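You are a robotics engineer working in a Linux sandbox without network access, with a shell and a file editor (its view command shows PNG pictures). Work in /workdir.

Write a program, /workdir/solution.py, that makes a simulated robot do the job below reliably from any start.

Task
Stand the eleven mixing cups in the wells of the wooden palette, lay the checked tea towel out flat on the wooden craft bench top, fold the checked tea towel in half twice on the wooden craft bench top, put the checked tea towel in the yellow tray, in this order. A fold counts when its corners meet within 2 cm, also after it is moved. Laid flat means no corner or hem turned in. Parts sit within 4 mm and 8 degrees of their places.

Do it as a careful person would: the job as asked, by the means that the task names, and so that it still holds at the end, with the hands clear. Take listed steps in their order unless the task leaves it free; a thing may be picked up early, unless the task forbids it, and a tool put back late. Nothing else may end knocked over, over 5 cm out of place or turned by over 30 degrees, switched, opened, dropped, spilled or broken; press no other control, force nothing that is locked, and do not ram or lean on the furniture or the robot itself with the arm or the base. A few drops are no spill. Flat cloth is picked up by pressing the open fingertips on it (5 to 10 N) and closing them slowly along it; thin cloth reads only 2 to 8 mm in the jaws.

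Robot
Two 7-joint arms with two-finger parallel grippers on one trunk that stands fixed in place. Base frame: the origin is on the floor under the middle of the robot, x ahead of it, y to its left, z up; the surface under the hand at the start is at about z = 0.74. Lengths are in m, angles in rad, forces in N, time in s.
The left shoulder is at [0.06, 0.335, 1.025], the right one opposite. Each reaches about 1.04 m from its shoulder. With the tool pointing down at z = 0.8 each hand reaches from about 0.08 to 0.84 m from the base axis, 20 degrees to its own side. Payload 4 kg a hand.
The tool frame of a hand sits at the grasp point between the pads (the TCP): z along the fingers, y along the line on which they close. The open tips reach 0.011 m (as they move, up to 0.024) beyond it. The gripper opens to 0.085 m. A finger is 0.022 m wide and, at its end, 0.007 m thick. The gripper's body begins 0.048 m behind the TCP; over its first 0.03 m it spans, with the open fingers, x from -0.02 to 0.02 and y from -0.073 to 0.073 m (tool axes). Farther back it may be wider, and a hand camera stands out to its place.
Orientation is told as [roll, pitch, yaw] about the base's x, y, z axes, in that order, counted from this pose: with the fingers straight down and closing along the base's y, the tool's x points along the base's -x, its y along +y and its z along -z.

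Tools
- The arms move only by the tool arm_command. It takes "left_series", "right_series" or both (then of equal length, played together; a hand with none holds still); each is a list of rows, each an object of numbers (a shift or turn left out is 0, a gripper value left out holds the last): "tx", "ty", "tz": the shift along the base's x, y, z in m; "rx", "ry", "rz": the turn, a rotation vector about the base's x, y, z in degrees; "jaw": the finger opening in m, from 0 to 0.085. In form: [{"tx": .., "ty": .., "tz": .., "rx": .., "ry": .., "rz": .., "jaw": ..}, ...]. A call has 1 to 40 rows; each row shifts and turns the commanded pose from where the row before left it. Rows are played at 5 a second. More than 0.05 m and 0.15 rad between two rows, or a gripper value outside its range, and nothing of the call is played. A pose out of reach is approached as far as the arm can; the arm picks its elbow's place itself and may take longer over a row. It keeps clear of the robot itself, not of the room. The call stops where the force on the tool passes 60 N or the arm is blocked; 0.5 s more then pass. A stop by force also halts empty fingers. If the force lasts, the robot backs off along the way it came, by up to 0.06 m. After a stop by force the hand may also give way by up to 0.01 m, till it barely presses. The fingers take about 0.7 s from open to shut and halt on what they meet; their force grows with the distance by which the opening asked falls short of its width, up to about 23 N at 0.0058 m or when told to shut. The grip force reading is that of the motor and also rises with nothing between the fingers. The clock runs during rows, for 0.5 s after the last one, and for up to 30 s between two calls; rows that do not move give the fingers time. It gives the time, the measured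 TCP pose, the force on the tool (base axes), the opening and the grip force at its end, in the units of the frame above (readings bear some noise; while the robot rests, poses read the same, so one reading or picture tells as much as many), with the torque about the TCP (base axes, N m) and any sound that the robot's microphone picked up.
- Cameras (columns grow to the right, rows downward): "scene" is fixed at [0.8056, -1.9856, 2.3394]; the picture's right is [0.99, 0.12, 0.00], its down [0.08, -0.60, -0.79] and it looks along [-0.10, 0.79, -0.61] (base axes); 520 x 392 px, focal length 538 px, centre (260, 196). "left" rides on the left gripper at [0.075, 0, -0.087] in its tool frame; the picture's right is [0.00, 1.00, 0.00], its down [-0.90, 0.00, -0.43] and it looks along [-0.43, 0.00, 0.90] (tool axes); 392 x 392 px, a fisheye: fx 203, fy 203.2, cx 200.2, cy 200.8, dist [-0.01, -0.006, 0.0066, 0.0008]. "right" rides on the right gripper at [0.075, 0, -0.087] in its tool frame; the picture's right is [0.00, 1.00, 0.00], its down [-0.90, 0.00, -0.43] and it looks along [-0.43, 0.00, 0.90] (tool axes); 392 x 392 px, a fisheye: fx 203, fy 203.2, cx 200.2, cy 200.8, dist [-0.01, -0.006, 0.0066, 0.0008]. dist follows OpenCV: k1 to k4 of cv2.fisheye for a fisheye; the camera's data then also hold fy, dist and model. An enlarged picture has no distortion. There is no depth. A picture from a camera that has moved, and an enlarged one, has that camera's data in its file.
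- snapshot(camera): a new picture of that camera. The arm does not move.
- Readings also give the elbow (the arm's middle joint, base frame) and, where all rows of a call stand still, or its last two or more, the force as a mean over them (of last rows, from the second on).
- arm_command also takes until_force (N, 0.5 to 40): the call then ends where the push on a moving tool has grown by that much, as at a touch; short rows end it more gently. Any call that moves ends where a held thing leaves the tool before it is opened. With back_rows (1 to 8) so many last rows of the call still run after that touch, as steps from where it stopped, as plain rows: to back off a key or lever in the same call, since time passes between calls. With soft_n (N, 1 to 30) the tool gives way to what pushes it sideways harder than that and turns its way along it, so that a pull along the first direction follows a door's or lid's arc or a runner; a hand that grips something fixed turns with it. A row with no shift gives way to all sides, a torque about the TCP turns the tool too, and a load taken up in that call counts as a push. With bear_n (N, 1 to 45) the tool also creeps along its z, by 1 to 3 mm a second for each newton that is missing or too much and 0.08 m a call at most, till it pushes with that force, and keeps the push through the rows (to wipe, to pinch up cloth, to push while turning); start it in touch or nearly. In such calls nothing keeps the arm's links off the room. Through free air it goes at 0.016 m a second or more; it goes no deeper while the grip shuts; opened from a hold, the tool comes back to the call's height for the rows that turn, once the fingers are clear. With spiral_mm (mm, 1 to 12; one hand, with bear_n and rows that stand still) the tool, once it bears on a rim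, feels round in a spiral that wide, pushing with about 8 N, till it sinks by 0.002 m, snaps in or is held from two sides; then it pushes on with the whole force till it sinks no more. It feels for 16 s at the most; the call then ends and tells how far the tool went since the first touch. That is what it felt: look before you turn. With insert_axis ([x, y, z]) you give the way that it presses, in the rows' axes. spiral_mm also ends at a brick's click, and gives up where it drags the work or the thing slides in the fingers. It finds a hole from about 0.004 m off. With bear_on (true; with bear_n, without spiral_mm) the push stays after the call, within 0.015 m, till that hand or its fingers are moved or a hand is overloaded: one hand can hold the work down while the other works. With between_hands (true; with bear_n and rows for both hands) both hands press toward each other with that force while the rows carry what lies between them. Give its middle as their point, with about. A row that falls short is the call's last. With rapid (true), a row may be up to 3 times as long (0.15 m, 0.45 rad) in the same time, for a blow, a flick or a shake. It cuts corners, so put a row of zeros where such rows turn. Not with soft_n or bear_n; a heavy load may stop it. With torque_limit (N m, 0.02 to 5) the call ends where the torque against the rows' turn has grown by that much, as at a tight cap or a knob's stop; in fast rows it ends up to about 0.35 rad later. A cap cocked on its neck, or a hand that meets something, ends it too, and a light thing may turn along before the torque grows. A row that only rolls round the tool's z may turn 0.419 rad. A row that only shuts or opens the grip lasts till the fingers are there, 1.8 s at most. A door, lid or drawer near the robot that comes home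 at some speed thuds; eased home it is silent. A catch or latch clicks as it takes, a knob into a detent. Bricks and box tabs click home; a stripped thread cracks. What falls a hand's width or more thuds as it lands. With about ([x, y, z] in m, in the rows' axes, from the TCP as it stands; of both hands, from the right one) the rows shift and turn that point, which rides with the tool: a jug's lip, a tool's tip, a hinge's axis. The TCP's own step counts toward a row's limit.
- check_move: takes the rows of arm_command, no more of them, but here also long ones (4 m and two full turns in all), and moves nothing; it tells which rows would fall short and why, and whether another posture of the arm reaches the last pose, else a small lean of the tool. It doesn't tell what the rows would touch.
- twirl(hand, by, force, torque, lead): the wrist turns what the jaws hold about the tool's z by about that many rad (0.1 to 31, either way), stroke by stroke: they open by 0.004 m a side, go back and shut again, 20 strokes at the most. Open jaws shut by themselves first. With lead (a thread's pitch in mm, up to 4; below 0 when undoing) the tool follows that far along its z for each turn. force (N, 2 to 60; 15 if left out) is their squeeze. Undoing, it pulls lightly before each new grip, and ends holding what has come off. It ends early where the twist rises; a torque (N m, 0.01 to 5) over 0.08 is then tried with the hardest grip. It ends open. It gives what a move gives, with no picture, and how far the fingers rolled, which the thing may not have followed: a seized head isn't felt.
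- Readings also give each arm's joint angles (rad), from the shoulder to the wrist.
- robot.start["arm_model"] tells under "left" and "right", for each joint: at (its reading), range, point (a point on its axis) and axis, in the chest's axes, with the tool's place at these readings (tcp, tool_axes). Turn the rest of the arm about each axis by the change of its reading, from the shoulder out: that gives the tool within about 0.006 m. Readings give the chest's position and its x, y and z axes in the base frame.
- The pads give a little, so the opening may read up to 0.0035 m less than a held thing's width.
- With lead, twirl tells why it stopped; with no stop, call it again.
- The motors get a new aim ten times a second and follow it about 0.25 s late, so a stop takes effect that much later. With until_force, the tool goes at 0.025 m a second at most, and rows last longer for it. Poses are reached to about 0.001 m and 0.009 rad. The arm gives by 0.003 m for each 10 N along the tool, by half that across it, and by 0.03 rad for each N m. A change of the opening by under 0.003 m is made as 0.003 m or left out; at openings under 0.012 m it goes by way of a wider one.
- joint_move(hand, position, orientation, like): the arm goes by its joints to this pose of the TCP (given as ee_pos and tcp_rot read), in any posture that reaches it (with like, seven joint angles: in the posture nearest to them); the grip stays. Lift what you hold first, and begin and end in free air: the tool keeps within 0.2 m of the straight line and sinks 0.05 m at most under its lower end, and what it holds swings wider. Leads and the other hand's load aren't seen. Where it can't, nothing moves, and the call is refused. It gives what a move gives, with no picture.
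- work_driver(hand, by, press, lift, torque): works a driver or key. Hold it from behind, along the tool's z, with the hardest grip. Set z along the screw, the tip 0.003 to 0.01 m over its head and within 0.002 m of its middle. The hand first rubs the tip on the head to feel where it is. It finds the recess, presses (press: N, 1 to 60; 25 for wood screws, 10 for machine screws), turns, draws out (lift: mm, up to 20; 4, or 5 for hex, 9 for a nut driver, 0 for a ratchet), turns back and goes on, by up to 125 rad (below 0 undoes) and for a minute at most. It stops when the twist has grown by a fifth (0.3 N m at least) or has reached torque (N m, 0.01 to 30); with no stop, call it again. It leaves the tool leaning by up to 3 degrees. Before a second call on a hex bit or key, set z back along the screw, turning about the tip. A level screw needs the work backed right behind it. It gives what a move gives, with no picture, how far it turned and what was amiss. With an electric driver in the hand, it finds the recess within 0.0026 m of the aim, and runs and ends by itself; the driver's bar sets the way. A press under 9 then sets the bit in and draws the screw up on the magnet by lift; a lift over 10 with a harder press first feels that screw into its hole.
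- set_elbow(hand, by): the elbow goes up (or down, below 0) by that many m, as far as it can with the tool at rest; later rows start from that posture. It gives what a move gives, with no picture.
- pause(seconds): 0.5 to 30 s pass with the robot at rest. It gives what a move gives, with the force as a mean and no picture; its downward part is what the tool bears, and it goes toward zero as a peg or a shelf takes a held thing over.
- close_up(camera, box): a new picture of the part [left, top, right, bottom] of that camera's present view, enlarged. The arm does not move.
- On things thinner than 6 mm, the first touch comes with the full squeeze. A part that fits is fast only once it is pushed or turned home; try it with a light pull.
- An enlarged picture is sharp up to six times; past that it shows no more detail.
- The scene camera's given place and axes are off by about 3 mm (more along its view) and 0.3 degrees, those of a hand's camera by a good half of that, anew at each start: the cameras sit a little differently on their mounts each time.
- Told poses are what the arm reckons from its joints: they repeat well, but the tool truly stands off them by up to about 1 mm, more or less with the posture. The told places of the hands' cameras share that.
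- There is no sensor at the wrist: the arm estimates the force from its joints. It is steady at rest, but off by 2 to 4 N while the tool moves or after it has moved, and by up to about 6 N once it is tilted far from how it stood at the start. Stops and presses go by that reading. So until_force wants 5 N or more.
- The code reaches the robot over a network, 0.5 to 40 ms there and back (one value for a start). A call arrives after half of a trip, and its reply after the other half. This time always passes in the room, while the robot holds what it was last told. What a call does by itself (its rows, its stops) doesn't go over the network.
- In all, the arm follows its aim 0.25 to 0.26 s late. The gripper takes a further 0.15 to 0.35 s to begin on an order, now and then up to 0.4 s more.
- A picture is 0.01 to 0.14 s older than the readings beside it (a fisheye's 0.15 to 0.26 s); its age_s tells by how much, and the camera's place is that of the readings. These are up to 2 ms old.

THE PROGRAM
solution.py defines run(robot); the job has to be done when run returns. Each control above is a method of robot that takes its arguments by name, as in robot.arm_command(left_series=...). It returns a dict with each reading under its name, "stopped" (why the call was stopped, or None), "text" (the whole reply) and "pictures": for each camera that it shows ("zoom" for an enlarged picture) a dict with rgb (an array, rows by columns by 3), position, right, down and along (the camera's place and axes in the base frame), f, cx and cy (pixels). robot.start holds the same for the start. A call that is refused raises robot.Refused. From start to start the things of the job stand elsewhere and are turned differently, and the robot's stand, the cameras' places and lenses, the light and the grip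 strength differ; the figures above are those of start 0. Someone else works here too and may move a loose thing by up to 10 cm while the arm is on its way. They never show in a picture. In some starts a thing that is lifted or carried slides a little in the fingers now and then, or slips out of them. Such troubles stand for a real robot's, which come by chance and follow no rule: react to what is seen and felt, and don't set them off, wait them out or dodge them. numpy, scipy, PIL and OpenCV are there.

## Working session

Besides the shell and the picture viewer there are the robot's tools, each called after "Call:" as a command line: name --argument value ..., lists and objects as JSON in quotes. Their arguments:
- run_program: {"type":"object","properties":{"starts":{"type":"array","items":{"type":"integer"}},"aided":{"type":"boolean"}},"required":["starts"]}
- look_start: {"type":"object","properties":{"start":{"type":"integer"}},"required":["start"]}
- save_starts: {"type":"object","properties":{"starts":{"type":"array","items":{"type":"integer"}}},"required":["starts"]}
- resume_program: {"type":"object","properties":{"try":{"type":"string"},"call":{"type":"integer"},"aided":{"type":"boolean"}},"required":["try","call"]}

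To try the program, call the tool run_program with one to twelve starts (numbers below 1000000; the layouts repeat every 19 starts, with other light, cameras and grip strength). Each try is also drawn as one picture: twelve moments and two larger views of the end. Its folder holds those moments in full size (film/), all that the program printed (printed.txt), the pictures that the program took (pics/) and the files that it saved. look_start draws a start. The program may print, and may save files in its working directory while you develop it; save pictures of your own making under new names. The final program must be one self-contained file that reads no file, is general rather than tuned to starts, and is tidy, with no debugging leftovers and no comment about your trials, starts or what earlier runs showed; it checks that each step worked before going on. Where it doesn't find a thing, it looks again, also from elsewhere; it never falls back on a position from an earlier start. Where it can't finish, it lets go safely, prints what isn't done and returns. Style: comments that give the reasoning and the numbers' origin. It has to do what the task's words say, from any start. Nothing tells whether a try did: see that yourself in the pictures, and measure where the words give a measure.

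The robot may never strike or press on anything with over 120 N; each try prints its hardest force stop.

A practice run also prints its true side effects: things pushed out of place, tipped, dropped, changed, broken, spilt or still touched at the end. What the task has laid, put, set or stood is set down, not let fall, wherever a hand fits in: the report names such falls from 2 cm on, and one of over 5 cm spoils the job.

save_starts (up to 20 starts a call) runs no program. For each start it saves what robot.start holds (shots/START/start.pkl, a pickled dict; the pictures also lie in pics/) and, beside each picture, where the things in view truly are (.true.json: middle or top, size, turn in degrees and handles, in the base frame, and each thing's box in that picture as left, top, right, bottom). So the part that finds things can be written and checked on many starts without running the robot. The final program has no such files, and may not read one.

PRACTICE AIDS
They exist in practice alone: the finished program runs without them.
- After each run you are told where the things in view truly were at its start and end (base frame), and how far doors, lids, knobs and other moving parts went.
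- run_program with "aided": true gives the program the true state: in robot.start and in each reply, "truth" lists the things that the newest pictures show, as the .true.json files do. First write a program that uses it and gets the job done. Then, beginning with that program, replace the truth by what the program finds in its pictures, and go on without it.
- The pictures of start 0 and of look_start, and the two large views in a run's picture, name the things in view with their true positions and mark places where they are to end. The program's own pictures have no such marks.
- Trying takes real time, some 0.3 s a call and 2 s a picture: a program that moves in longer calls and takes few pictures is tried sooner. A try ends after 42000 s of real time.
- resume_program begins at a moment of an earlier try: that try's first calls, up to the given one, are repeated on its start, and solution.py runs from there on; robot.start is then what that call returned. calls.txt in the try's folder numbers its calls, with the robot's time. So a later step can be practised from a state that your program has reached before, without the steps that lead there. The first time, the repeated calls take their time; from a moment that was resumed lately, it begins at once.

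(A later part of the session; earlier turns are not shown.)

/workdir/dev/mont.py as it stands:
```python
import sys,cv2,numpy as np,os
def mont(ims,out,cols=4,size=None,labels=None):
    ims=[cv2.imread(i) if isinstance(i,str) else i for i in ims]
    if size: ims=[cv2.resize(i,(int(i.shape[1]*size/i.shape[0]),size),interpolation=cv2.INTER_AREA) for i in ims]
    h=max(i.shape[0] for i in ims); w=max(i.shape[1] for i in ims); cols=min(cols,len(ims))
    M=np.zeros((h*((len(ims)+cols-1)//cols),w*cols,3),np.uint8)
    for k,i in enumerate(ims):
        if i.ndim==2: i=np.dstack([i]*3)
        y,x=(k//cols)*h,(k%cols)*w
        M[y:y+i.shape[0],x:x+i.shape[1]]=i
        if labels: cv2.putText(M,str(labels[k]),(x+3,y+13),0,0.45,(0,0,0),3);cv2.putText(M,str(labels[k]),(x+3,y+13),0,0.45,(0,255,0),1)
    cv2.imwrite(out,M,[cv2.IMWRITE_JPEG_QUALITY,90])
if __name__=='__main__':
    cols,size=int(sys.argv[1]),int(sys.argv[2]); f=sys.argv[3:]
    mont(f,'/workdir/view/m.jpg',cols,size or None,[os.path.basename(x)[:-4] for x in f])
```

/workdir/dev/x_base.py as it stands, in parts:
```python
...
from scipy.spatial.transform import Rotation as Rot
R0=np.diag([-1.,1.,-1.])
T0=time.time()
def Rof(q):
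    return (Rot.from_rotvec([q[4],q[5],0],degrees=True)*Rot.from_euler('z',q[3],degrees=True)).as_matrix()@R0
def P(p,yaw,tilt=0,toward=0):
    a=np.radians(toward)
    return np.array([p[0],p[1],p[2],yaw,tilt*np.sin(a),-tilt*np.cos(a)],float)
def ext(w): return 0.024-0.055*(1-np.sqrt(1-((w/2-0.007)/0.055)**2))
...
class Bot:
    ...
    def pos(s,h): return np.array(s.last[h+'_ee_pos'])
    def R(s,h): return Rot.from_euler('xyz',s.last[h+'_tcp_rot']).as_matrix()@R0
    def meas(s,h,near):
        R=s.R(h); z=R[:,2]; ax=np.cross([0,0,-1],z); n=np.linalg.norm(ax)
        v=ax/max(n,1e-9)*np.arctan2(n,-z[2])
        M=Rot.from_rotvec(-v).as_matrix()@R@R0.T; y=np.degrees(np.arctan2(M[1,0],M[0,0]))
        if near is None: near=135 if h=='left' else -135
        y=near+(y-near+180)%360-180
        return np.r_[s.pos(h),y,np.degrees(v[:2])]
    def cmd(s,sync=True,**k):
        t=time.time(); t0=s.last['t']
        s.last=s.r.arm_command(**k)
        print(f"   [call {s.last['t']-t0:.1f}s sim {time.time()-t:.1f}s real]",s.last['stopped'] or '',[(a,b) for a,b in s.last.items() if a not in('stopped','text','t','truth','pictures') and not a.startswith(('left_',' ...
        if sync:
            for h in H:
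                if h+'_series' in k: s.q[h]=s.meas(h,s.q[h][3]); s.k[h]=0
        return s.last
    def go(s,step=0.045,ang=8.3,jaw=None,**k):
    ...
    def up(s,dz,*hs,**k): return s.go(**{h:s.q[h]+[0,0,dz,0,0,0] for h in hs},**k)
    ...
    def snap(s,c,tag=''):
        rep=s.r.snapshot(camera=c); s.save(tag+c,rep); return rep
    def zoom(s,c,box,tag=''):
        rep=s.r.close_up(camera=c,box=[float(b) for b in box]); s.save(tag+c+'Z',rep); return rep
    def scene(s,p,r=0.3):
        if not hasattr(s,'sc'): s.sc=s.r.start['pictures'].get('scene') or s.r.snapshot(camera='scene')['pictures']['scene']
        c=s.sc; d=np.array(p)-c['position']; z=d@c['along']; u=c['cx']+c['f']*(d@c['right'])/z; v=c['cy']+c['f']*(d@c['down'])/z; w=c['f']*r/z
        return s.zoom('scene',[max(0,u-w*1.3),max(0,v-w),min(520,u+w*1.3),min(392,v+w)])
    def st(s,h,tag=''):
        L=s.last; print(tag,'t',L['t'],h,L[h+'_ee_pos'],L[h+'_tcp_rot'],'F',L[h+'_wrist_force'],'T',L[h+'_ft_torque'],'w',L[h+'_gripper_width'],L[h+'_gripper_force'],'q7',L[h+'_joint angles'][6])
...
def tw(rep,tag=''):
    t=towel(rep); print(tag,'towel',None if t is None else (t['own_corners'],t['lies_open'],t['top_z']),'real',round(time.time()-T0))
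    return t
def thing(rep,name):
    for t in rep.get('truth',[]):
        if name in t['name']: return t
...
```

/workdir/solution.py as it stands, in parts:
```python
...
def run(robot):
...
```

```bash
cd /workdir; for d in $(ls -d runs/* | tail -4); do echo $d; cut -c1-220 $d/printed.txt; done; python3 dev/mont.py 4 0 $(for d in $(ls -d runs/* | tail -4); do ls $d/pics/*.png | grep -v 000_; done)
```

```text
runs/004_start17
began 05:52:38 2
 towel ([[0.502, -0.133, 0.741], [0.483, 0.001, 0.744], [0.55, -0.014, 0.741], [0.609, -0.189, 0.741]], 0.35, 0.789) real 0
   [call 2.0s sim 4.7s real]  [('right hand out of reach, approached as far as the arm can', 'row 4 (row 4: joint 6, 7 at its end (1 is at the shoulder); short by 0.009 m and 0.087 rad)')]
   OFF left [-3.60000e-02 -1.01000e-01  5.80000e-02 -1.08094e+02 -2.72000e-01
  8.90000e-02]
   OFF right [ 4.8000e-02 -1.4000e-01  4.2000e-02  8.5898e+01  6.3000e-02 -2.4800e-01]
   [call 1.3s sim 3.0s real]  [('right hand out of reach, approached as far as the arm can', 'row 1 (row 1: joint 6, 7 at its end (1 is at the shoulder); short by 0.018 m and 0.14 rad)')]
   OFF right [-6.8000e-02 -1.2000e-01  2.2200e-01  8.5439e+01  9.9000e-02 -2.9200e-01]
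   [call 3.9s sim 8.8s real]  
shut t 7.2 right [0.5276, -0.2938, 0.9534] [0.005, -0.002, -0.865] F [1.0, -0.1, -0.4] T [-0.07, 0.05, 0.23] w 0.0 30.7 q7 -3.042
   [call 0.8s sim 2.4s real]  
up t 8.0 right [0.528, -0.2939, 0.9838] [0.007, -0.002, -0.866] F [1.2, -0.1, -1.3] T [0.07, 0.01, 0.19] w 0.0 30.2 q7 -3.063
   [call 0.7s sim 2.6s real]  [('right hand out of reach, approached as far as the arm can', 'row 1 (row 1: joint 6, 7 at its end (1 is at the shoulder); short by 0.009 m and 0.07 rad)')]
   OFF left [-1.50000e-02  5.90000e-02  5.50000e-02  1.70101e+02  8.84000e+01
  1.63000e-01]
   OFF right [ 4.60000e-02 -1.89000e-01 -2.68000e-01  1.29924e+02  1.70000e-01
 -3.81000e-01]
 t 8.7 left [0.466, 0.2046, 1.0552] [-0.002, 0.028, 1.398] F [1.3, -1.1, 1.5] T [0.16, 0.11, -0.1] w 0.0852 0.1 q7 1.609
 t 8.7 right [0.5269, -0.2932, 0.9823] [0.007, -0.002, -0.874] F [1.4, 0.8, -1.1] T [0.0, 0.05, 0.18] w 0.0 30.6 q7 -3.06
 towel ([[0.502, -0.133, 0.741], [0.483, 0.001, 0.744], [0.55, -0.014, 0.741], [0.609, -0.189, 0.741]], 0.35, 0.789) real 23
 towel ([[0.502, -0.133, 0.741], [0.483, 0.001, 0.744], [0.55, -0.014, 0.741], [0.609, -0.189, 0.741]], 0.35, 0.789) real 24
   [call 0.7s sim 1.8s real]  [('right hand out of reach, approached as far as the arm can', 'row 1 (row 1: joint 6, 7 at its end (1 is at the shoulder); short by 0.04 m and 0.087 rad)')]
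   OFF right [ 0.045 -0.188 -0.266 39.924  0.17  -0.381]
 towel ([[0.502, -0.133, 0.741], [0.483, 0.001, 0.744], [0.55, -0.014, 0.741], [0.609, -0.189, 0.741]], 0.35, 0.789) real 26
 towel ([[0.502, -0.133, 0.741], [0.483, 0.001, 0.744], [0.55, -0.014, 0.741], [0.609, -0.189, 0.741]], 0.35, 0.789) real 27
ended 05:53:06
runs/004_start2
began 05:52:37 2
 towel ([[0.572, -0.221, 0.741], [0.534, -0.13, 0.776], [0.591, -0.073, 0.741], [0.679, -0.294, 0.741]], 0.28, 0.81) real 0
   [call 2.1s sim 5.1s real]  [('right hand out of reach, approached as far as the arm can', 'row 5 (row 5: joint 6, 7 at its end (1 is at the shoulder); short by 0.024 m and 0.262 rad)')]
   OFF left [-5.5000e-02 -1.2000e-01  2.6000e-02 -7.9618e+01 -1.9000e-01  8.2000e-02]
   OFF right [-5.1000e-02 -9.2000e-02  3.9000e-02  7.5011e+01 -4.2000e-02 -1.5700e-01]
   [call 1.5s sim 2.9s real]  [('right hand out of reach, approached as far as the arm can', 'row 1 (row 1: joint 6, 7 at its end (1 is at the shoulder); short by 0.022 m and 0.122 rad)')]
   OFF right [-1.6900e-01 -5.6000e-02  2.1900e-01  7.5069e+01 -4.2000e-02 -1.5700e-01]
   [call 3.9s sim 8.7s real]  
shut t 7.5 right [0.4982, -0.3348, 0.9504] [0.003, 0.0, -1.046] F [0.7, 0.0, 0.7] T [0.06, -0.02, -0.09] w 0.0 30.1 q7 -3.046
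   [call 0.8s sim 2.2s real]  
up t 8.3 right [0.4985, -0.3349, 0.9811] [0.003, -0.002, -1.047] F [0.8, 2.4, -1.1] T [-0.16, -0.13, -0.04] w 0.0 29.7 q7 -3.063
   [call 0.7s sim 3.0s real]  [('right hand out of reach, approached as far as the arm can', 'row 1 (row 1: joint 6, 7 at its end (1 is at the shoulder); short by 0.01 m and 0.07 rad)')]
   OFF left [-1.01000e-01  1.29000e-01  2.40000e-02 -1.62295e+02  8.80990e+01
  1.15000e-01]
   OFF right [-5.10000e-02 -1.42000e-01 -2.70000e-01  1.19496e+02 -4.30000e-02
 -1.56000e-01]
 t 9.0 left [0.4479, 0.1873, 1.0239] [0.012, 0.031, 1.88] F [1.6, 1.1, -0.6] T [-0.1, 0.19, 0.04] w 0.0851 0.0 q7 1.124
 t 9.0 right [0.4979, -0.3342, 0.9795] [0.002, -0.002, -1.056] F [1.2, 0.8, 1.0] T [-0.03, -0.12, 0.01] w 0.0 29.9 q7 -3.065
 towel ([[0.572, -0.221, 0.741], [0.534, -0.13, 0.776], [0.591, -0.073, 0.741], [0.679, -0.294, 0.741]], 0.28, 0.81) real 24
 towel ([[0.572, -0.221, 0.741], [0.534, -0.13, 0.776], [0.591, -0.073, 0.741], [0.679, -0.294, 0.741]], 0.28, 0.81) real 25
   [call 0.8s sim 2.2s real]  [('right hand out of reach, approached as far as the arm can', 'row 1 (row 1: joint 6, 7 at its end (1 is at the shoulder); short by 0.042 m and 0.07 rad)')]
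   OFF right [-0.051 -0.142 -0.268 29.496  0.239 -0.655]
 towel ([[0.572, -0.221, 0.741], [0.534, -0.13, 0.776], [0.591, -0.073, 0.741], [0.679, -0.294, 0.741]], 0.28, 0.81) real 28
 towel ([[0.572, -0.221, 0.741], [0.534, -0.13, 0.776], [0.591, -0.073, 0.741], [0.679, -0.294, 0.741]], 0.28, 0.81) real 30
ended 05:53:07
runs/004_start3
began 05:52:36 2
 towel ([[0.618, -0.178, 0.741], [0.562, -0.067, 0.756], [0.619, -0.065, 0.742], [0.757, -0.226, 0.741]], 0.31, 0.804) real 0
   [call 2.8s sim 6.7s real]  
   [call 2.0s sim 6.1s real]  
   [call 4.1s sim 33.0s real]  
shut t 8.9 right [0.7436, -0.2151, 0.7659] [0.005, 0.003, -2.354] F [1.2, -0.7, 9.2] T [-0.18, -0.05, 0.02] w 0.0019 36.7 q7 0.799
   [call 0.8s sim 8.9s real]  
   OFF right [-0.002  0.001 -0.007 -0.057 -0.001  0.243]
up t 9.7 right [0.7412, -0.2145, 0.7885] [0.002, 0.0, -2.355] F [0.0, -0.6, 0.8] T [0.07, 0.02, -0.01] w 0.0019 36.7 q7 0.792
   [call 4.7s sim 35.7s real]  [('right hand out of reach, approached as far as the arm can', 'row 14 (row 14: joint 6 at its end (1 is at the shoulder); short by 0.008 m and 0.017 rad)')]
   OFF left [-2.9000e-02  6.0000e-02  1.0000e-03 -1.3570e+01  1.8138e+01  1.9000e-02]
   OFF right [ 1.5000e-02 -1.0000e-03 -9.8000e-02  1.4415e+01  2.0900e-01 -1.2400e-01]
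 t 14.4 left [0.5707, 0.1627, 1.0006] [0.621, -1.178, -2.23] F [4.1, -0.4, -3.8] T [-0.55, 0.25, -0.29] w 0.0851 0.0 q7 -0.45
 t 14.4 right [0.6151, -0.1478, 1.1518] [-0.003, 0.003, -2.89] F [0.6, -1.0, 0.6] T [0.18, -0.01, 0.06] w 0.0019 36.7 q7 -0.059
 towel ([[0.544, -0.199, 0.891], [0.633, -0.087, 0.741], [0.647, -0.116, 0.843], [0.599, -0.175, 1.092]], 0.12, 1.14) real 94
 towel ([[0.544, -0.2, 0.892], [0.633, -0.087, 0.741], [0.647, -0.117, 0.843], [0.599, -0.175, 1.092]], 0.12, 1.14) real 95
   [call 1.1s sim 7.6s real]  [('right hand out of reach, approached as far as the arm can', 'row 1 (row 1: joint 6 at its end (1 is at the shoulder); short by 0.006 m and 0.07 rad)')]
   OFF right [ 1.4000e-02 -1.0000e-03 -9.5000e-02 -7.1459e+01  2.9100e-01 -5.0700e-01]
 towel ([[0.541, -0.203, 0.895], [0.625, -0.094, 0.741], [0.65, -0.112, 0.847], [0.6, -0.176, 1.095]], 0.12, 1.143) real 104
 towel ([[0.542, -0.203, 0.895], [0.625, -0.094, 0.741], [0.65, -0.112, 0.848], [0.6, -0.176, 1.095]], 0.13, 1.143) real 105
ended 05:54:21
runs/004_start5
began 05:52:37 2
 towel ([[0.523, -0.113, 0.741], [0.479, 0.004, 0.741], [0.54, 0.028, 0.741], [0.642, -0.193, 0.741]], 0.28, 0.8) real 0
   [call 3.0s sim 5.9s real]  
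   [call 2.2s sim 6.8s real]  
   [call 4.2s sim 30.4s real]  
shut t 9.4 right [0.6302, -0.1783, 0.7653] [0.005, 0.007, -2.351] F [-0.5, -0.5, 9.4] T [0.19, -0.03, 0.04] w 0.0028 33.8 q7 0.815
   [call 0.8s sim 7.7s real]  
   OFF right [-0.002 -0.    -0.006 -0.114 -0.083  0.243]
up t 10.2 right [0.6279, -0.1786, 0.7898] [0.003, 0.003, -2.353] F [-0.4, 0.3, 0.9] T [0.11, -0.14, 0.07] w 0.0028 33.6 q7 0.801
   [call 5.2s sim 45.4s real]  [('right hand out of reach, approached as far as the arm can', 'row 17 (row 17: joint 6 at its end (1 is at the shoulder); short by 0.019 m and 0.052 rad)')]
   OFF right [ 2.000e-03 -2.000e-03 -1.800e-02  2.624e+00  1.252e+00 -1.032e+00]
 t 15.4 left [0.4899, 0.1669, 1.0005] [0.794, -1.571, -2.365] F [-0.5, -0.7, 2.7] T [0.57, -0.5, -0.32] w 0.0851 0.0 q7 -0.363
 t 15.4 right [0.492, -0.0857, 1.2315] [-0.021, 0.019, -3.096] F [-0.1, 0.3, -0.8] T [-0.12, 0.0, -0.04] w 0.0028 33.8 q7 -0.438
 towel ([[0.479, -0.11, 0.991], [0.506, -0.119, 0.786], [0.504, -0.026, 0.9], [0.478, -0.092, 1.196]], 0.14, 1.221) real 99
 towel ([[0.478, -0.112, 0.991], [0.504, -0.119, 0.786], [0.505, -0.026, 0.9], [0.478, -0.092, 1.196]], 0.14, 1.221) real 100
   [call 1.2s sim 12.0s real]  [('right hand out of reach, approached as far as the arm can', 'row 3 (row 3: joint 6 at its end (1 is at the shoulder); short by 0.003 m and 0.14 rad)')]
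   OFF right [ 0.000e+00 -2.000e-03 -1.700e-02 -7.168e+01  1.120e+00 -1.379e+00]
 towel ([[0.483, -0.124, 0.993], [0.505, -0.114, 0.787], [0.48, -0.025, 0.904], [0.48, -0.096, 1.198]], 0.14, 1.223) real 113
 towel ([[0.483, -0.123, 0.993], [0.505, -0.114, 0.787], [0.479, -0.026, 0.904], [0.48, -0.096, 1.198]], 0.14, 1.223) real 114
ended 05:54:32
```

View /workdir/view/m.jpg

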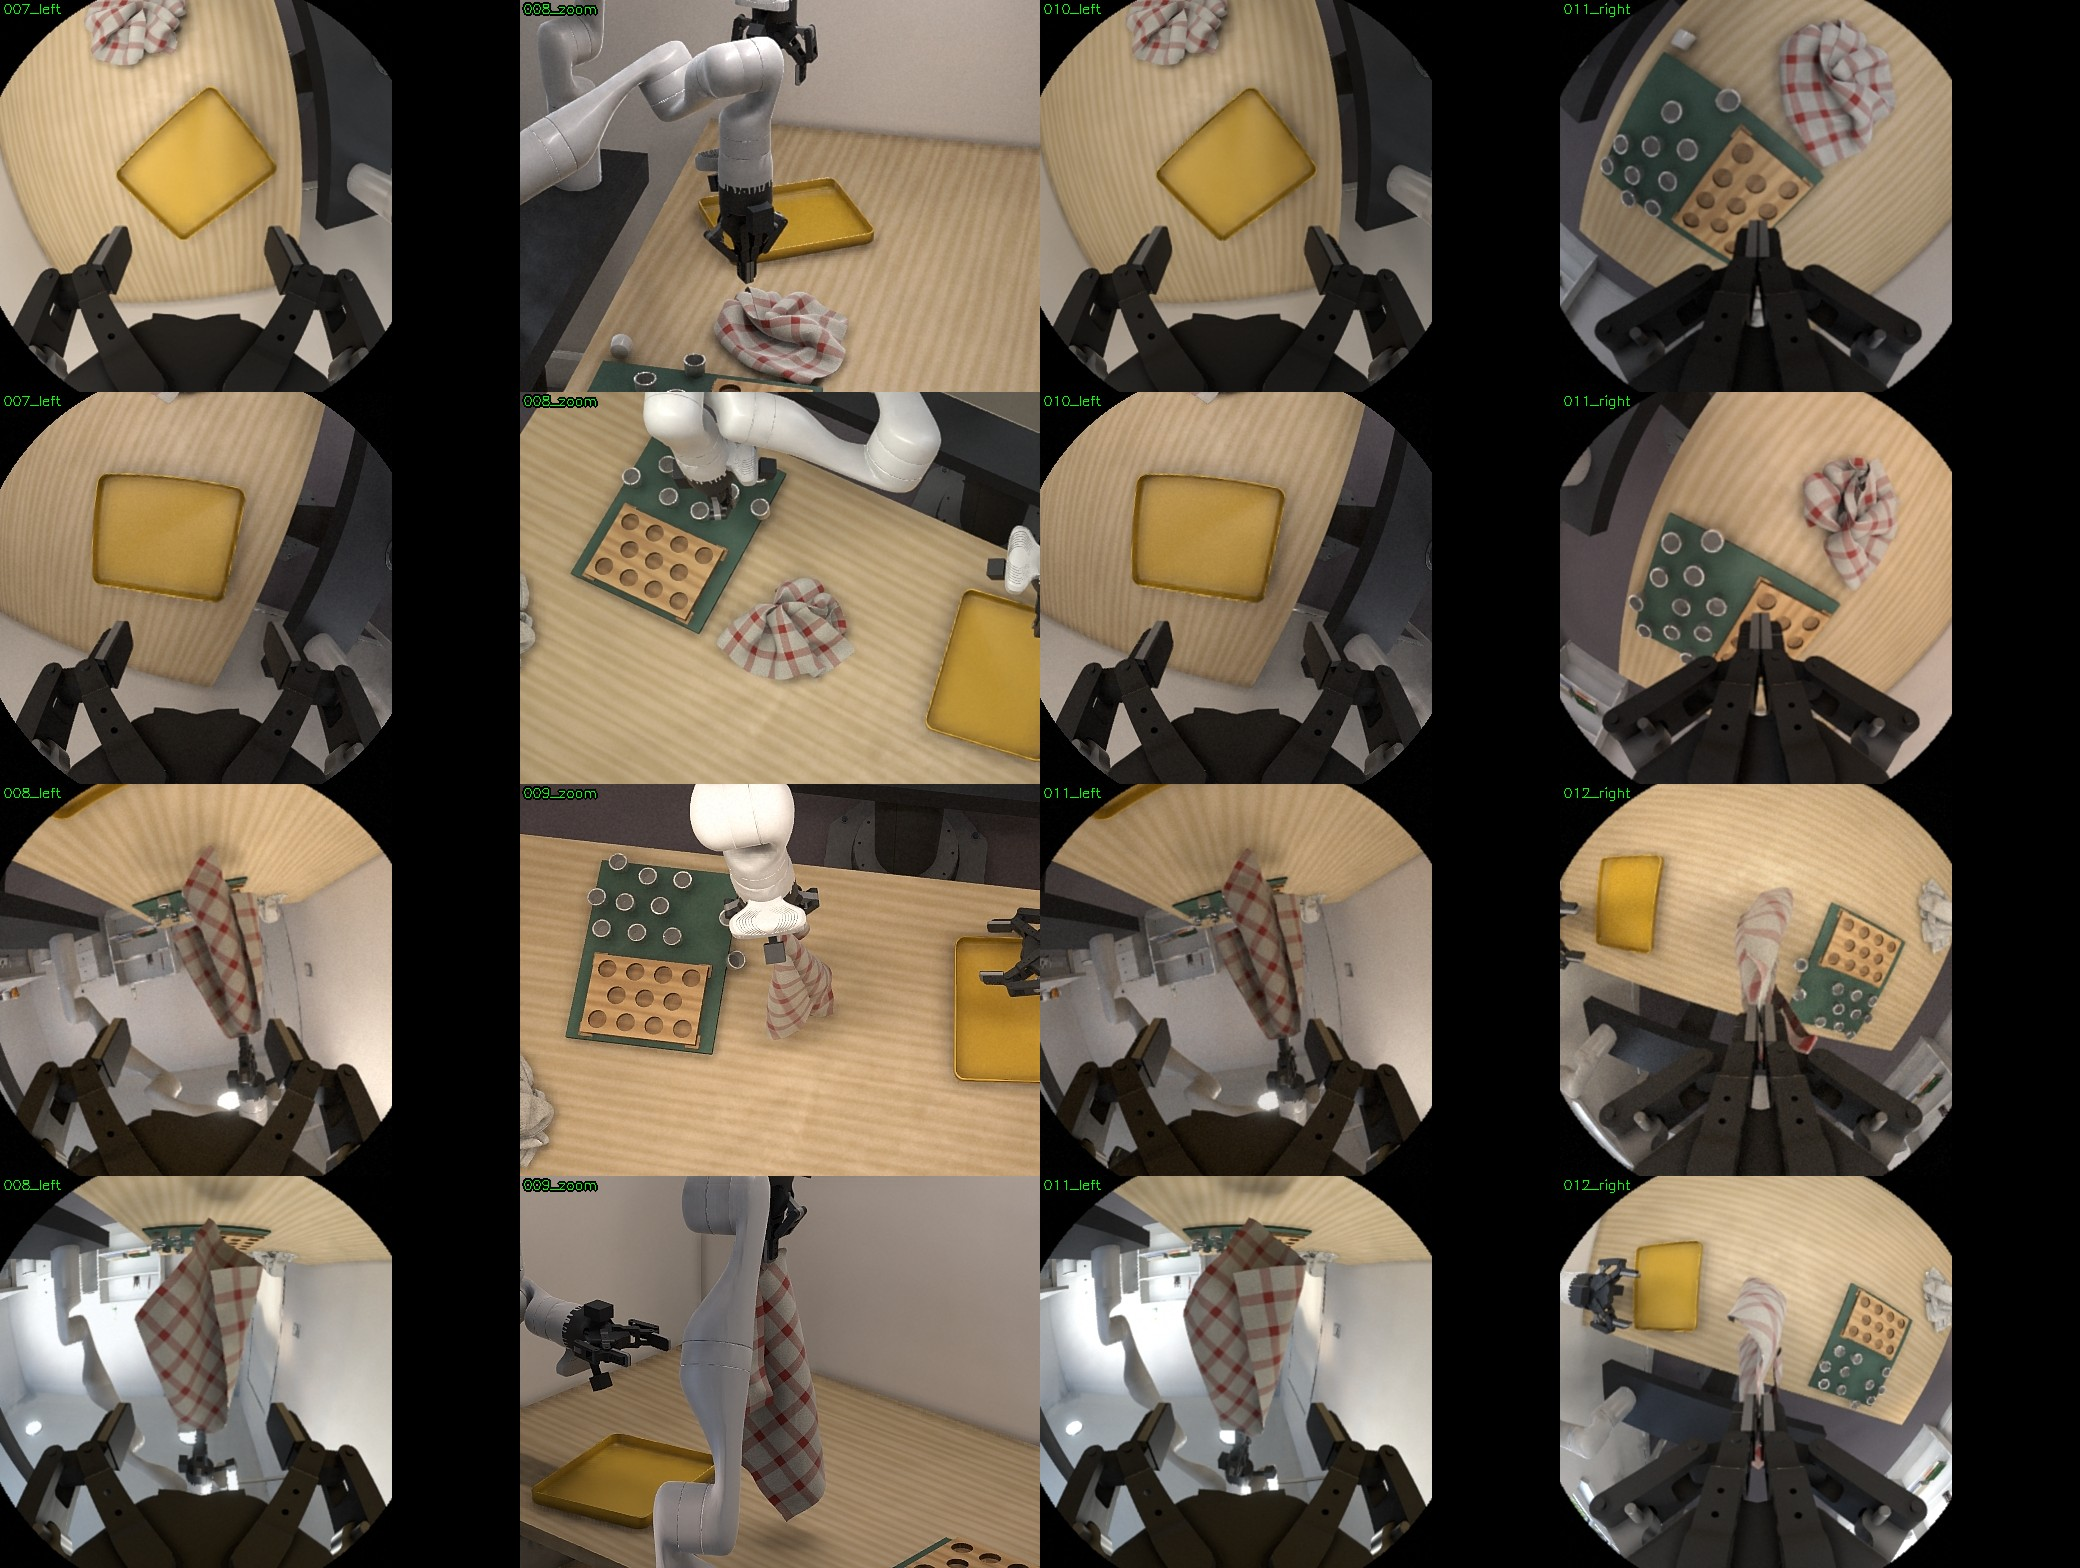

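```bash
cd /workdir
python3 - <<'E'
import pickle,numpy as np
for s in range(19):
    d=pickle.load(open(f'shots/{s}/start.pkl','rb'))
    p=d['pictures']
    print(s,d['left_joint angles'],d['right_joint angles'],[(p[h]['f'],p[h]['cx'],p[h]['cy']) for h in('left','right')])
E
```

```text
0 [-0.079, 0.265, -0.639, 1.485, 0.159, 1.442, 2.576] [-0.651, 0.684, -1.414, 1.587, 0.679, 1.457, 2.334] [(203.0, 200.2, 200.8), (203.0, 200.2, 200.8)]
1 [0.382, 0.482, -0.356, 1.414, 0.169, 1.276, 2.389] [-0.688, 0.501, -1.321, 1.408, 0.483, 1.593, 2.553] [(203.0, 200.2, 200.8), (203.0, 200.2, 200.8)]
2 [0.693, 0.305, -0.087, 1.454, 0.026, 1.382, 2.36] [0.716, 0.534, 1.415, 1.663, -0.534, 1.412, -2.374] [(203.0, 200.2, 200.8), (203.0, 200.2, 200.8)]
3 [0.311, 0.387, -0.382, 1.274, 0.141, 1.504, 2.466] [-0.686, 0.593, -1.4, 1.497, 0.583, 1.536, 2.44] [(203.0, 200.2, 200.8), (203.0, 200.2, 200.8)]
4 [0.082, 0.307, -0.513, 1.477, 0.154, 1.396, 2.539] [-0.78, 0.679, -1.518, 1.618, 0.679, 1.501, 2.363] [(203.0, 200.2, 200.8), (203.0, 200.2, 200.8)]
5 [0.126, 0.38, -0.546, 1.48, 0.199, 1.34, 2.454] [-0.757, 0.648, -1.487, 1.576, 0.648, 1.515, 2.389] [(203.0, 200.2, 200.8), (203.0, 200.2, 200.8)]
6 [-0.154, 0.428, -0.599, 1.489, 0.243, 1.3, 2.676] [-0.112, 0.335, -0.759, 1.513, 0.232, 1.388, 2.478] [(203.0, 200.2, 200.8), (203.0, 200.2, 200.8)]
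7 [0.222, 0.641, -0.539, 1.115, 0.314, 1.463, 2.436] [0.532, 0.557, 0.935, 1.431, -0.447, 1.377, -2.726] [(203.0, 200.2, 200.8), (203.0, 200.2, 200.8)]
8 [0.3, 0.384, -0.384, 1.318, 0.141, 1.464, 2.47] [0.553, 0.504, 1.154, 1.435, -0.461, 1.494, -2.555] [(203.0, 200.2, 200.8), (203.0, 200.2, 200.8)]
9 [0.431, 0.367, -0.457, 1.559, 0.168, 1.257, 2.229] [2.012, -0.665, 1.312, 1.651, 0.642, 1.662, 2.445] [(203.0, 200.2, 200.8), (203.0, 200.2, 200.8)]
10 [0.59, 0.482, -0.066, 1.386, 0.033, 1.276, 2.482] [0.382, 0.695, 1.155, 1.354, -0.628, 1.484, -2.41] [(203.0, 200.2, 200.8), (203.0, 200.2, 200.8)]
11 [0.527, 0.677, -0.11, 0.761, 0.068, 1.707, 2.536] [0.267, 0.398, 0.918, 1.421, -0.314, 1.475, -2.499] [(203.0, 200.2, 200.8), (203.0, 200.2, 200.8)]
12 [0.243, 0.375, -0.426, 1.386, 0.154, 1.414, 2.473] [-0.822, 0.614, -1.522, 1.559, 0.614, 1.553, 2.44] [(203.0, 200.2, 200.8), (203.0, 200.2, 200.8)]
13 [0.375, 0.653, -0.374, 0.876, 0.225, 1.644, 2.48] [-0.712, 0.597, -1.192, 1.613, 0.569, 1.325, 2.578] [(203.0, 200.2, 200.8), (203.0, 200.2, 200.8)]
14 [0.449, 0.49, -0.283, 1.384, 0.138, 1.286, 2.402] [0.527, 0.475, 0.929, 1.548, -0.387, 1.312, -2.693] [(203.0, 200.2, 200.8), (203.0, 200.2, 200.8)]
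15 [0.377, 0.424, -0.358, 1.182, 0.145, 1.562, 2.433] [0.422, 0.433, 0.915, 1.614, -0.358, 1.269, -2.587] [(203.0, 200.2, 200.8), (203.0, 200.2, 200.8)]
16 [0.349, 0.468, -0.387, 1.41, 0.178, 1.299, 2.393] [0.447, 0.384, 0.895, 1.609, -0.309, 1.297, -2.646] [(203.0, 200.2, 200.8), (203.0, 200.2, 200.8)]
17 [0.08, 0.33, -0.576, 1.354, 0.176, 1.508, 2.499] [0.421, 0.574, 0.895, 1.351, -0.443, 1.421, -2.683] [(203.0, 200.2, 200.8), (203.0, 200.2, 200.8)]
18 [0.099, 0.569, -0.517, 1.339, 0.279, 1.307, 2.522] [2.098, -0.621, 1.442, 1.648, 0.616, 1.581, 2.464] [(203.0, 200.2, 200.8), (203.0, 200.2, 200.8)]
```

```bash
cd /workdir && cat > dev/kin.py <<'E'
import pickle,numpy as np,json
from scipy.spatial.transform import Rotation as Rot
from scipy.optimize import least_squares
D=pickle.load(open('/workdir/shots/0/start.pkl','rb')); AM=D['arm_model']; CH=np.array(D['chest position'])
def fk(h,q,pts=False):
    m=AM[h]; R=np.eye(3); t=np.zeros(3); P=[]
    for a,p,d in zip(np.array(m['axis']),np.array(m['point']),np.array(q)-m['at']):
        P.append(R@p+t+CH)
        r=Rot.from_rotvec(a*d).as_matrix(); t=t+R@(p-r@p); R=R@r
    o=(R@m['tcp']+t+CH,R@np.array(m['tool_axes']).T)
    return o+(np.array(P),) if pts else o
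def Rh(head,tilt=0,toward=0):
    a=np.radians(toward)
    return (Rot.from_rotvec([tilt*np.sin(a),-tilt*np.cos(a),0],degrees=True)*Rot.from_euler('z',head,degrees=True)).as_matrix()@np.diag([1.,-1,-1])
def ik(h,p,R,like):
    rg=np.array(AM[h]['range'])
    def f(q):
        a,b=fk(h,q); return np.r_[a-p,0.3*Rot.from_matrix(b@R.T).as_rotvec(),0.002*(q-like)]
    s=least_squares(f,like,bounds=(rg[:,0],rg[:,1])); return s.x,np.linalg.norm(s.fun[:6])
def layout(s):
    T={}
    for c in('scene','left','right'):
        for t in json.load(open(f'/workdir/shots/{s}/pics/000_{c}.true.json'))['things']: T[t['name']]=t
    return T
if __name__=='__main__':
    import cv2
    from mont import mont
    for h,s in(('left',1),('right',-1)):
        for p in([0.42,0.3*s,1.0],[0.45,0.335*s,1.0],[0.5,0,1.25],[0.4,0,1.25],[0.2,0.33*s,0.78],[0.22,0.0,0.78]):
            q,e=ik(h,p,Rh(0),np.array([0,0.3,0,1.6,0,1.2,0])); print(h,p,q.round(2),round(e,4))
    print(fk('right',[0]*7,True))
    ims=[]
    for s in range(19):
        T=layout(s); im=np.zeros((300,420,3),np.uint8)
        def px(p): return (int(210-p[1]*280-30),int(300-(p[0]-0.1)*280))
        def rect(c,sz,yaw,col):
            a=np.radians(yaw); R=np.array([[np.cos(a),-np.sin(a)],[np.sin(a),np.cos(a)]])
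            C=np.array([c[:2]+R@(np.array(sz[:2])*k/2) for k in([1,1],[1,-1],[-1,-1],[-1,1])])
            cv2.fillPoly(im,[np.array([px(p) for p in C])],col); return C
        b=np.array(T['cup board']['centre'])
        rect(b+[0.185,0.325,0],[1.39,0.79],-90,(120,170,200)); B=rect(b,[0.27,0.35],-90,(60,100,40)); Y=rect(np.array(T['towel tray']['top']),[0.22,0.27],T['towel tray']['yaw'],(0,200,240))
        for k,c in enumerate(T['checked tea towel']['own_corners']): cv2.circle(im,px(c),3,(0,0,255),-1)
        for sg in(1,-1): cv2.circle(im,px([0.06,0.335*sg]),int(0.735*280),(255,0,0),1)
        ims.append(im); print(s,'edge',round(b[0]-0.21,3),'gap',B[:,1].max().round(3),Y[:,1].min().round(3),(Y[:,1].min()-B[:,1].max()).round(3))
    mont(ims,'/workdir/view/m.jpg',5,240,list(range(19)))
E
cd dev && python3 kin.py
```

```text
left [0.42, 0.3, 1.0] [ 0.05  0.18 -0.03  1.82  0.01  1.15 -0.09] 0.0
left [0.45, 0.335, 1.0] [-0.02  0.24  0.    1.73 -0.    1.17  0.02] 0.0
left [0.5, 0, 1.25] [ 0.64  0.61 -0.01  0.4   0.    2.04 -0.64] 0.0374
left [0.4, 0, 1.25] [ 0.76  0.46 -0.01  0.61  0.    2.04 -0.77] 0.0111
left [0.2, 0.33, 0.78] [-0.86  1.05 -1.47  2.53  1.18  1.1  -1.51] 0.0587
left [0.22, 0.0, 0.78] [ 1.21  0.59  0.13  2.12 -0.17  0.44 -0.95] 0.0001
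right [0.42, -0.3, 1.0] [ 0.05  0.18 -0.03  1.82  0.01  1.15 -0.09] 0.0
right [0.45, -0.335, 1.0] [-0.02  0.24  0.    1.73 -0.    1.17  0.02] 0.0
right [0.5, 0, 1.25] [ 0.64  0.61 -0.01  0.4   0.    2.04 -0.64] 0.0375
right [0.4, 0, 1.25] [ 0.76  0.46 -0.01  0.61  0.    2.04 -0.77] 0.0111
right [0.2, -0.33, 0.78] [-0.86  1.06 -1.48  2.53  1.18  1.11 -1.52] 0.0588
right [0.22, 0.0, 0.78] [ 1.21  0.59  0.13  2.12 -0.17  0.44 -0.95] 0.0001
(array([ 0.05968199, -0.32854898,  2.06947364]), array([[-1.00000113e+00, -4.20792292e-05, -1.62092435e-04],
       [ 4.34380619e-05, -1.00000042e+00, -5.46656697e-05],
       [-1.61909998e-04, -5.43724311e-05,  1.00000152e+00]]), array([[ 0.0599    , -0.33      ,  0.8964    ],
       [ 0.05987972, -0.33542029,  1.0248    ],
       [ 0.05994971, -0.34169454,  1.23517134],
       [ 0.05982257, -0.33525903,  1.44559457],
       [ 0.05978847, -0.32893675,  1.65406574],
       [ 0.05981785, -0.32870013,  1.75997317],
       [ 0.05971816, -0.32856911,  1.92737347]]))
0 edge 0.35 gap -0.195 0.14 0.335
1 edge 0.35 gap -0.295 0.029 0.324
2 edge 0.3 gap -0.345 0.057 0.402
3 edge 0.35 gap -0.295 0.12 0.415
4 edge 0.35 gap -0.245 0.075 0.32
5 edge 0.3 gap -0.295 0.082 0.377
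6 edge 0.35 gap -0.195 0.16 0.355
7 edge 0.3 gap -0.295 0.065 0.36
8 edge 0.35 gap -0.345 -0.083 0.262
9 edge 0.25 gap -0.295 0.07 0.365
10 edge 0.35 gap -0.345 0.049 0.394
11 edge 0.3 gap -0.345 -0.046 0.299
12 edge 0.3 gap -0.245 0.124 0.369
13 edge 0.2 gap -0.295 0.045 0.34
14 edge 0.25 gap -0.295 0.114 0.409
15 edge 0.35 gap -0.345 0.038 0.383
16 edge 0.2 gap -0.295 0.087 0.382
17 edge 0.25 gap -0.245 0.076 0.321
18 edge 0.25 gap -0.245 0.111 0.356
```

View /workdir/view/m.jpg

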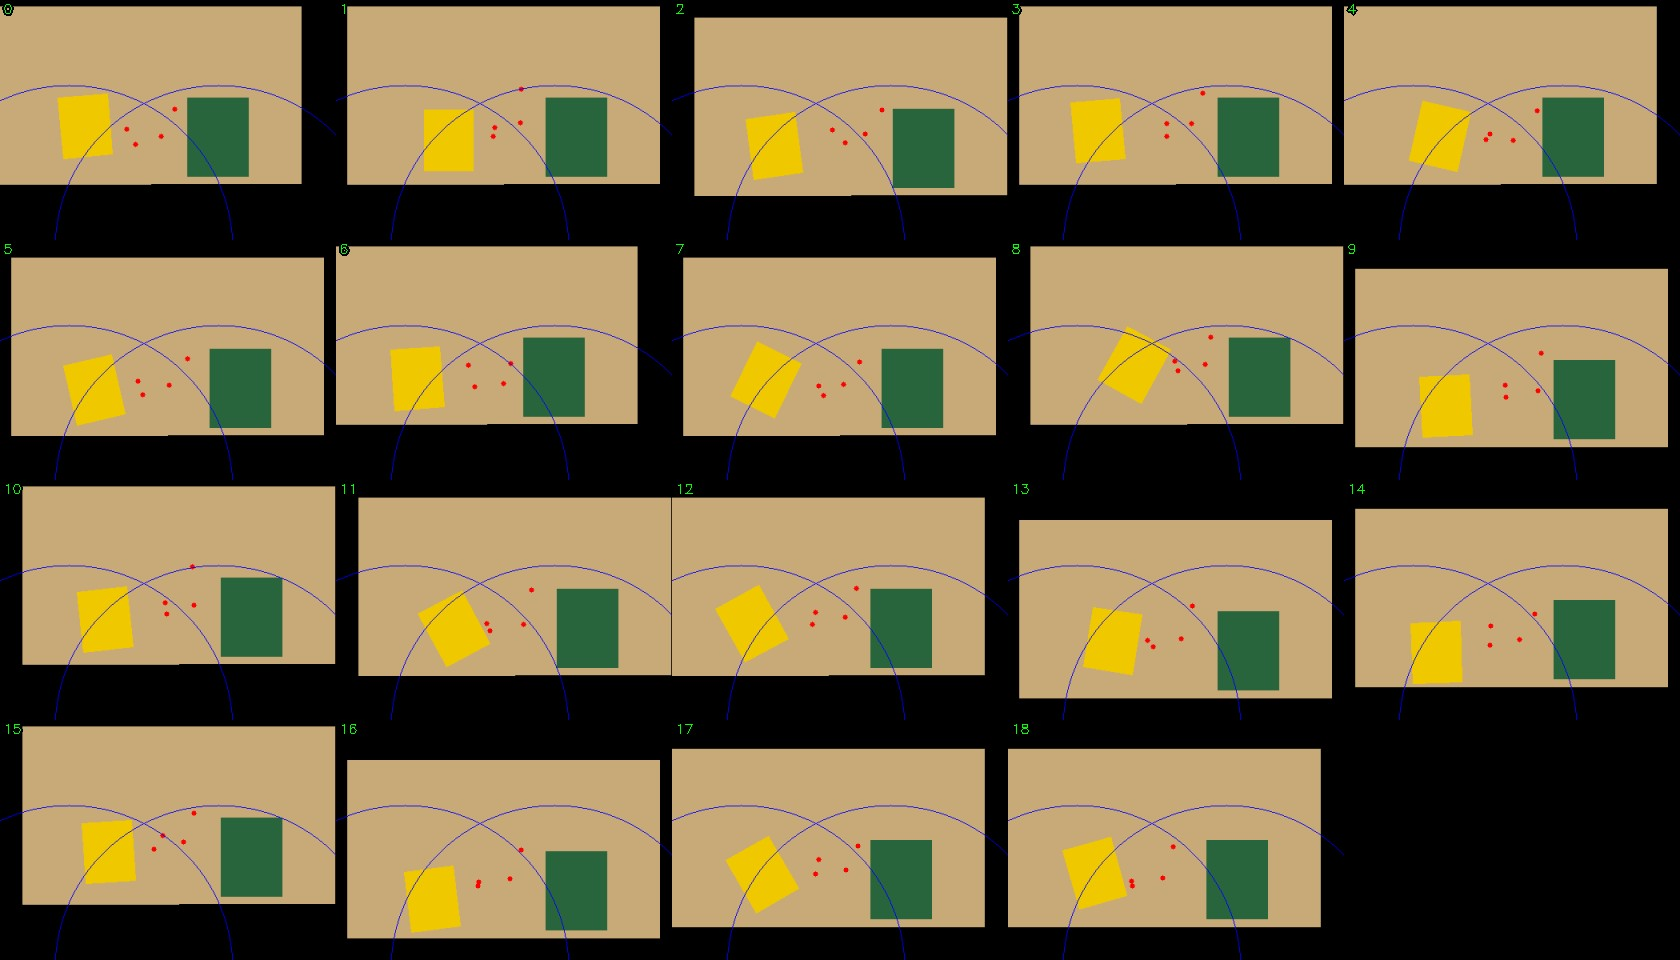

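```bash
cd /workdir
python3 - <<'E'
s=open('dev/x_base.py').read()
s=s.replace("R0=np.diag([-1.,1.,-1.])","R0=np.diag([1.,-1.,-1.]); RT=np.diag([-1.,1.,-1.])\n_LOG=open('log.txt','a',buffering=1); _print=print\ndef print(*a): _print(*a,file=_LOG)")
s=s.replace("s.last[h+'_tcp_rot']).as_matrix()@R0","s.last[h+'_tcp_rot']).as_matrix()@RT").replace("near=135 if h=='left' else -135","near=-30 if h=='left' else 10")
s=s.replace("""        print(f"   [call {s.last['t']-t0:.1f}s sim {time.time()-t:.1f}s real]",s.last['stopped'] or '',[(a,b) for a,b in s.last.items() if a not in('stopped','text','t','truth','pictures') and not a.startswith(('left_','right_','chest','left joints','right joints'))] or '')""",
"""        x=[(a,b) for a,b in s.last.items() if a not in('stopped','text','t','truth','pictures') and not a.startswith(('left_','right_','chest','left joints','right joints'))]
        if x or s.last['stopped']: print('   !!',s.last['t'],s.last['stopped'] or '',x or '')""")
s+='''
def home(b):
    for h,sg in(('right',-1),('left',1)):
        b.last=b.r.joint_move(hand=h,position=[0.45,0.335*sg,1.05],orientation=[0,0,np.pi],like=[0,.24,0,1.7,0,1.2,0]); b.q[h]=b.meas(h,0); b.k[h]=1
        print('home',h,b.last['t'],b.last[h+'_joint angles'],b.last['stopped'])
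def project(pic,X):
    d=np.asarray(X,float)-pic['position']; x,y,z=d@pic['right'],d@pic['down'],d@pic['along']
    if pic.get('model')=='fisheye':
        r=np.hypot(x,y)+1e-12; t=np.arctan2(r,z); k=pic['dist']; s=t*(1+k[0]*t**2+k[1]*t**4+k[2]*t**6+k[3]*t**8)/r
        return np.stack([pic['cx']+pic['f']*x*s,pic['cy']+pic['fy']*y*s],-1)
    return np.stack([pic['cx']+pic['f']*x/z,pic['cy']+pic['f']*y/z],-1)
def zoom_on(b,h,pic,X,tag=''):
    uv=project(pic,X); lo=np.clip(uv.min(0),0,391); hi=np.clip(uv.max(0),1,392)
    return b.zoom(h,[*lo,*hi],tag)
def lane(rep):
    bo=thing(rep,'cup board'); tr=thing(rep,'towel tray'); a=np.radians(tr['yaw']+90)
    return bo['centre'][0]-0.21,bo['centre'][1]+0.135,tr['top'][1]-0.11*np.cos(a)-0.135*abs(np.sin(a))
def look(b,h,tag,c=None,r=0.2):
    rep=b.snap(h,tag); t=tw(rep,tag)
    if c is None: c=t['centre'] if t else b.pos(h)
    zoom_on(b,h,rep['pictures'][h],[[c[0]+r*np.cos(a),c[1]+r*np.sin(a),0.742] for a in np.arange(8)*np.pi/4],tag)
    return t
def G(xy,z,head,tilt=0,w=0.0):
    """pose whose lowest finger edge is at xy,z; leaning by tilt toward the heading"""
    q=P([0,0,0],head,tilt,head); R=Rof(q)
    q[:3]=np.array([xy[0],xy[1],z])-R@[-0.011*np.clip(tilt/8,-1,1),0,ext(w)]
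    return q
def pinch2(b,S,w=0.04,F=9,n=6):
    b.go(**{h:[G(xy,z,hd,tl,w) for z in (0.80,0.765,0.746)] for h,(xy,hd,tl) in S.items()},jaw=w)
    rows=[dict(jaw=w)]*3+[dict(jaw=float(x)) for x in np.linspace(w,0,n+1)[1:]]+[dict(jaw=0)]
    b.cmd(**{h+'_series':rows for h in S},bear_n=F)
    for h in S: b.st(h,'shut')
    b.up(0.02,*S)
    return all(b.last[h+'_gripper_width']>0.0005 for h in S)
def unit(v): return np.asarray(v)/np.linalg.norm(v)
'''
open('dev/x_base.py','w').write(s)
E
cat > dev/x3.py <<'E'
def run(robot):
    print('began',time.strftime('%X'))
    b=Bot(robot); home(b)
    ex,y0,y1=lane(robot.start); yc=(y0+y1)/2
    t=tw(robot.start); c=np.array(t['centre'])
    def inset(t,k,m=0.02):
        C=np.array(t['own_corners']); d=unit((np.array(t['centre'])-C[k])[:2]); a=np.degrees(np.arctan2(-d[1],-d[0])); return C[k][:2]+m*d,(a+90)%180-90
    b.go(right=P([c[0]-0.075,c[1],1.0],0)); t=look(b,'right','s0',r=0.15)
    xy,hd=inset(t,3); pinch2(b,{'right':(xy,hd,0)})
    b.go(right=[P([c[0]-0.03,yc,0.95],0),P([ex+0.1,yc,1.2],0,20,0)]); b.r.pause(seconds=0.5); tw(b.last,'hang')
    b.go(right=[P([ex+0.1,yc,1.14],0,20,0),P([ex+0.2,yc,0.95],0),P([ex+0.48,yc-0.05,0.79],0,15,0)],step=0.035)
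    b.go(left=P([ex+0.2,yc+0.12,1.05],-90)); t=look(b,'left','s1')
    xy,hd=inset(t,1); b.go(left=P([xy[0],xy[1],0.88],hd)); pinch2(b,{'left':(xy,hd,0)})
    b.go(left=[P([ex+0.1,yc,0.9],0),P([ex+0.07,yc+0.08,1.0],0)],right=[P([ex+0.44,yc,0.9],0,15,0),P([ex+0.45,yc+0.08,1.0],0,20,0)]); b.st('left'); b.st('right'); tw(b.scene([ex+0.25,yc,0.9]),'diag')
    b.go(left=[P([ex+0.07,yc+0.08,0.96],0),P([ex+0.07,yc-0.12,0.775],0)],right=[P([ex+0.45,yc+0.08,0.96],0,20,0),P([ex+0.45,yc-0.12,0.775],0,15,0)],step=0.03)
    b.cmd(False,left_series=[dict(jaw=0.04)],right_series=[dict(jaw=0.04)]); b.up(0.08,*H)
    b.go(left=P([ex+0.25,yc+0.075,1.05],-90),right=P([0.45,-0.4,1.0],0)); t=look(b,'left','s2',r=0.22)
    print('ended',time.strftime('%X'))
E
cat dev/x_base.py dev/x3.py > solution.py
```

```text
(no output)
```

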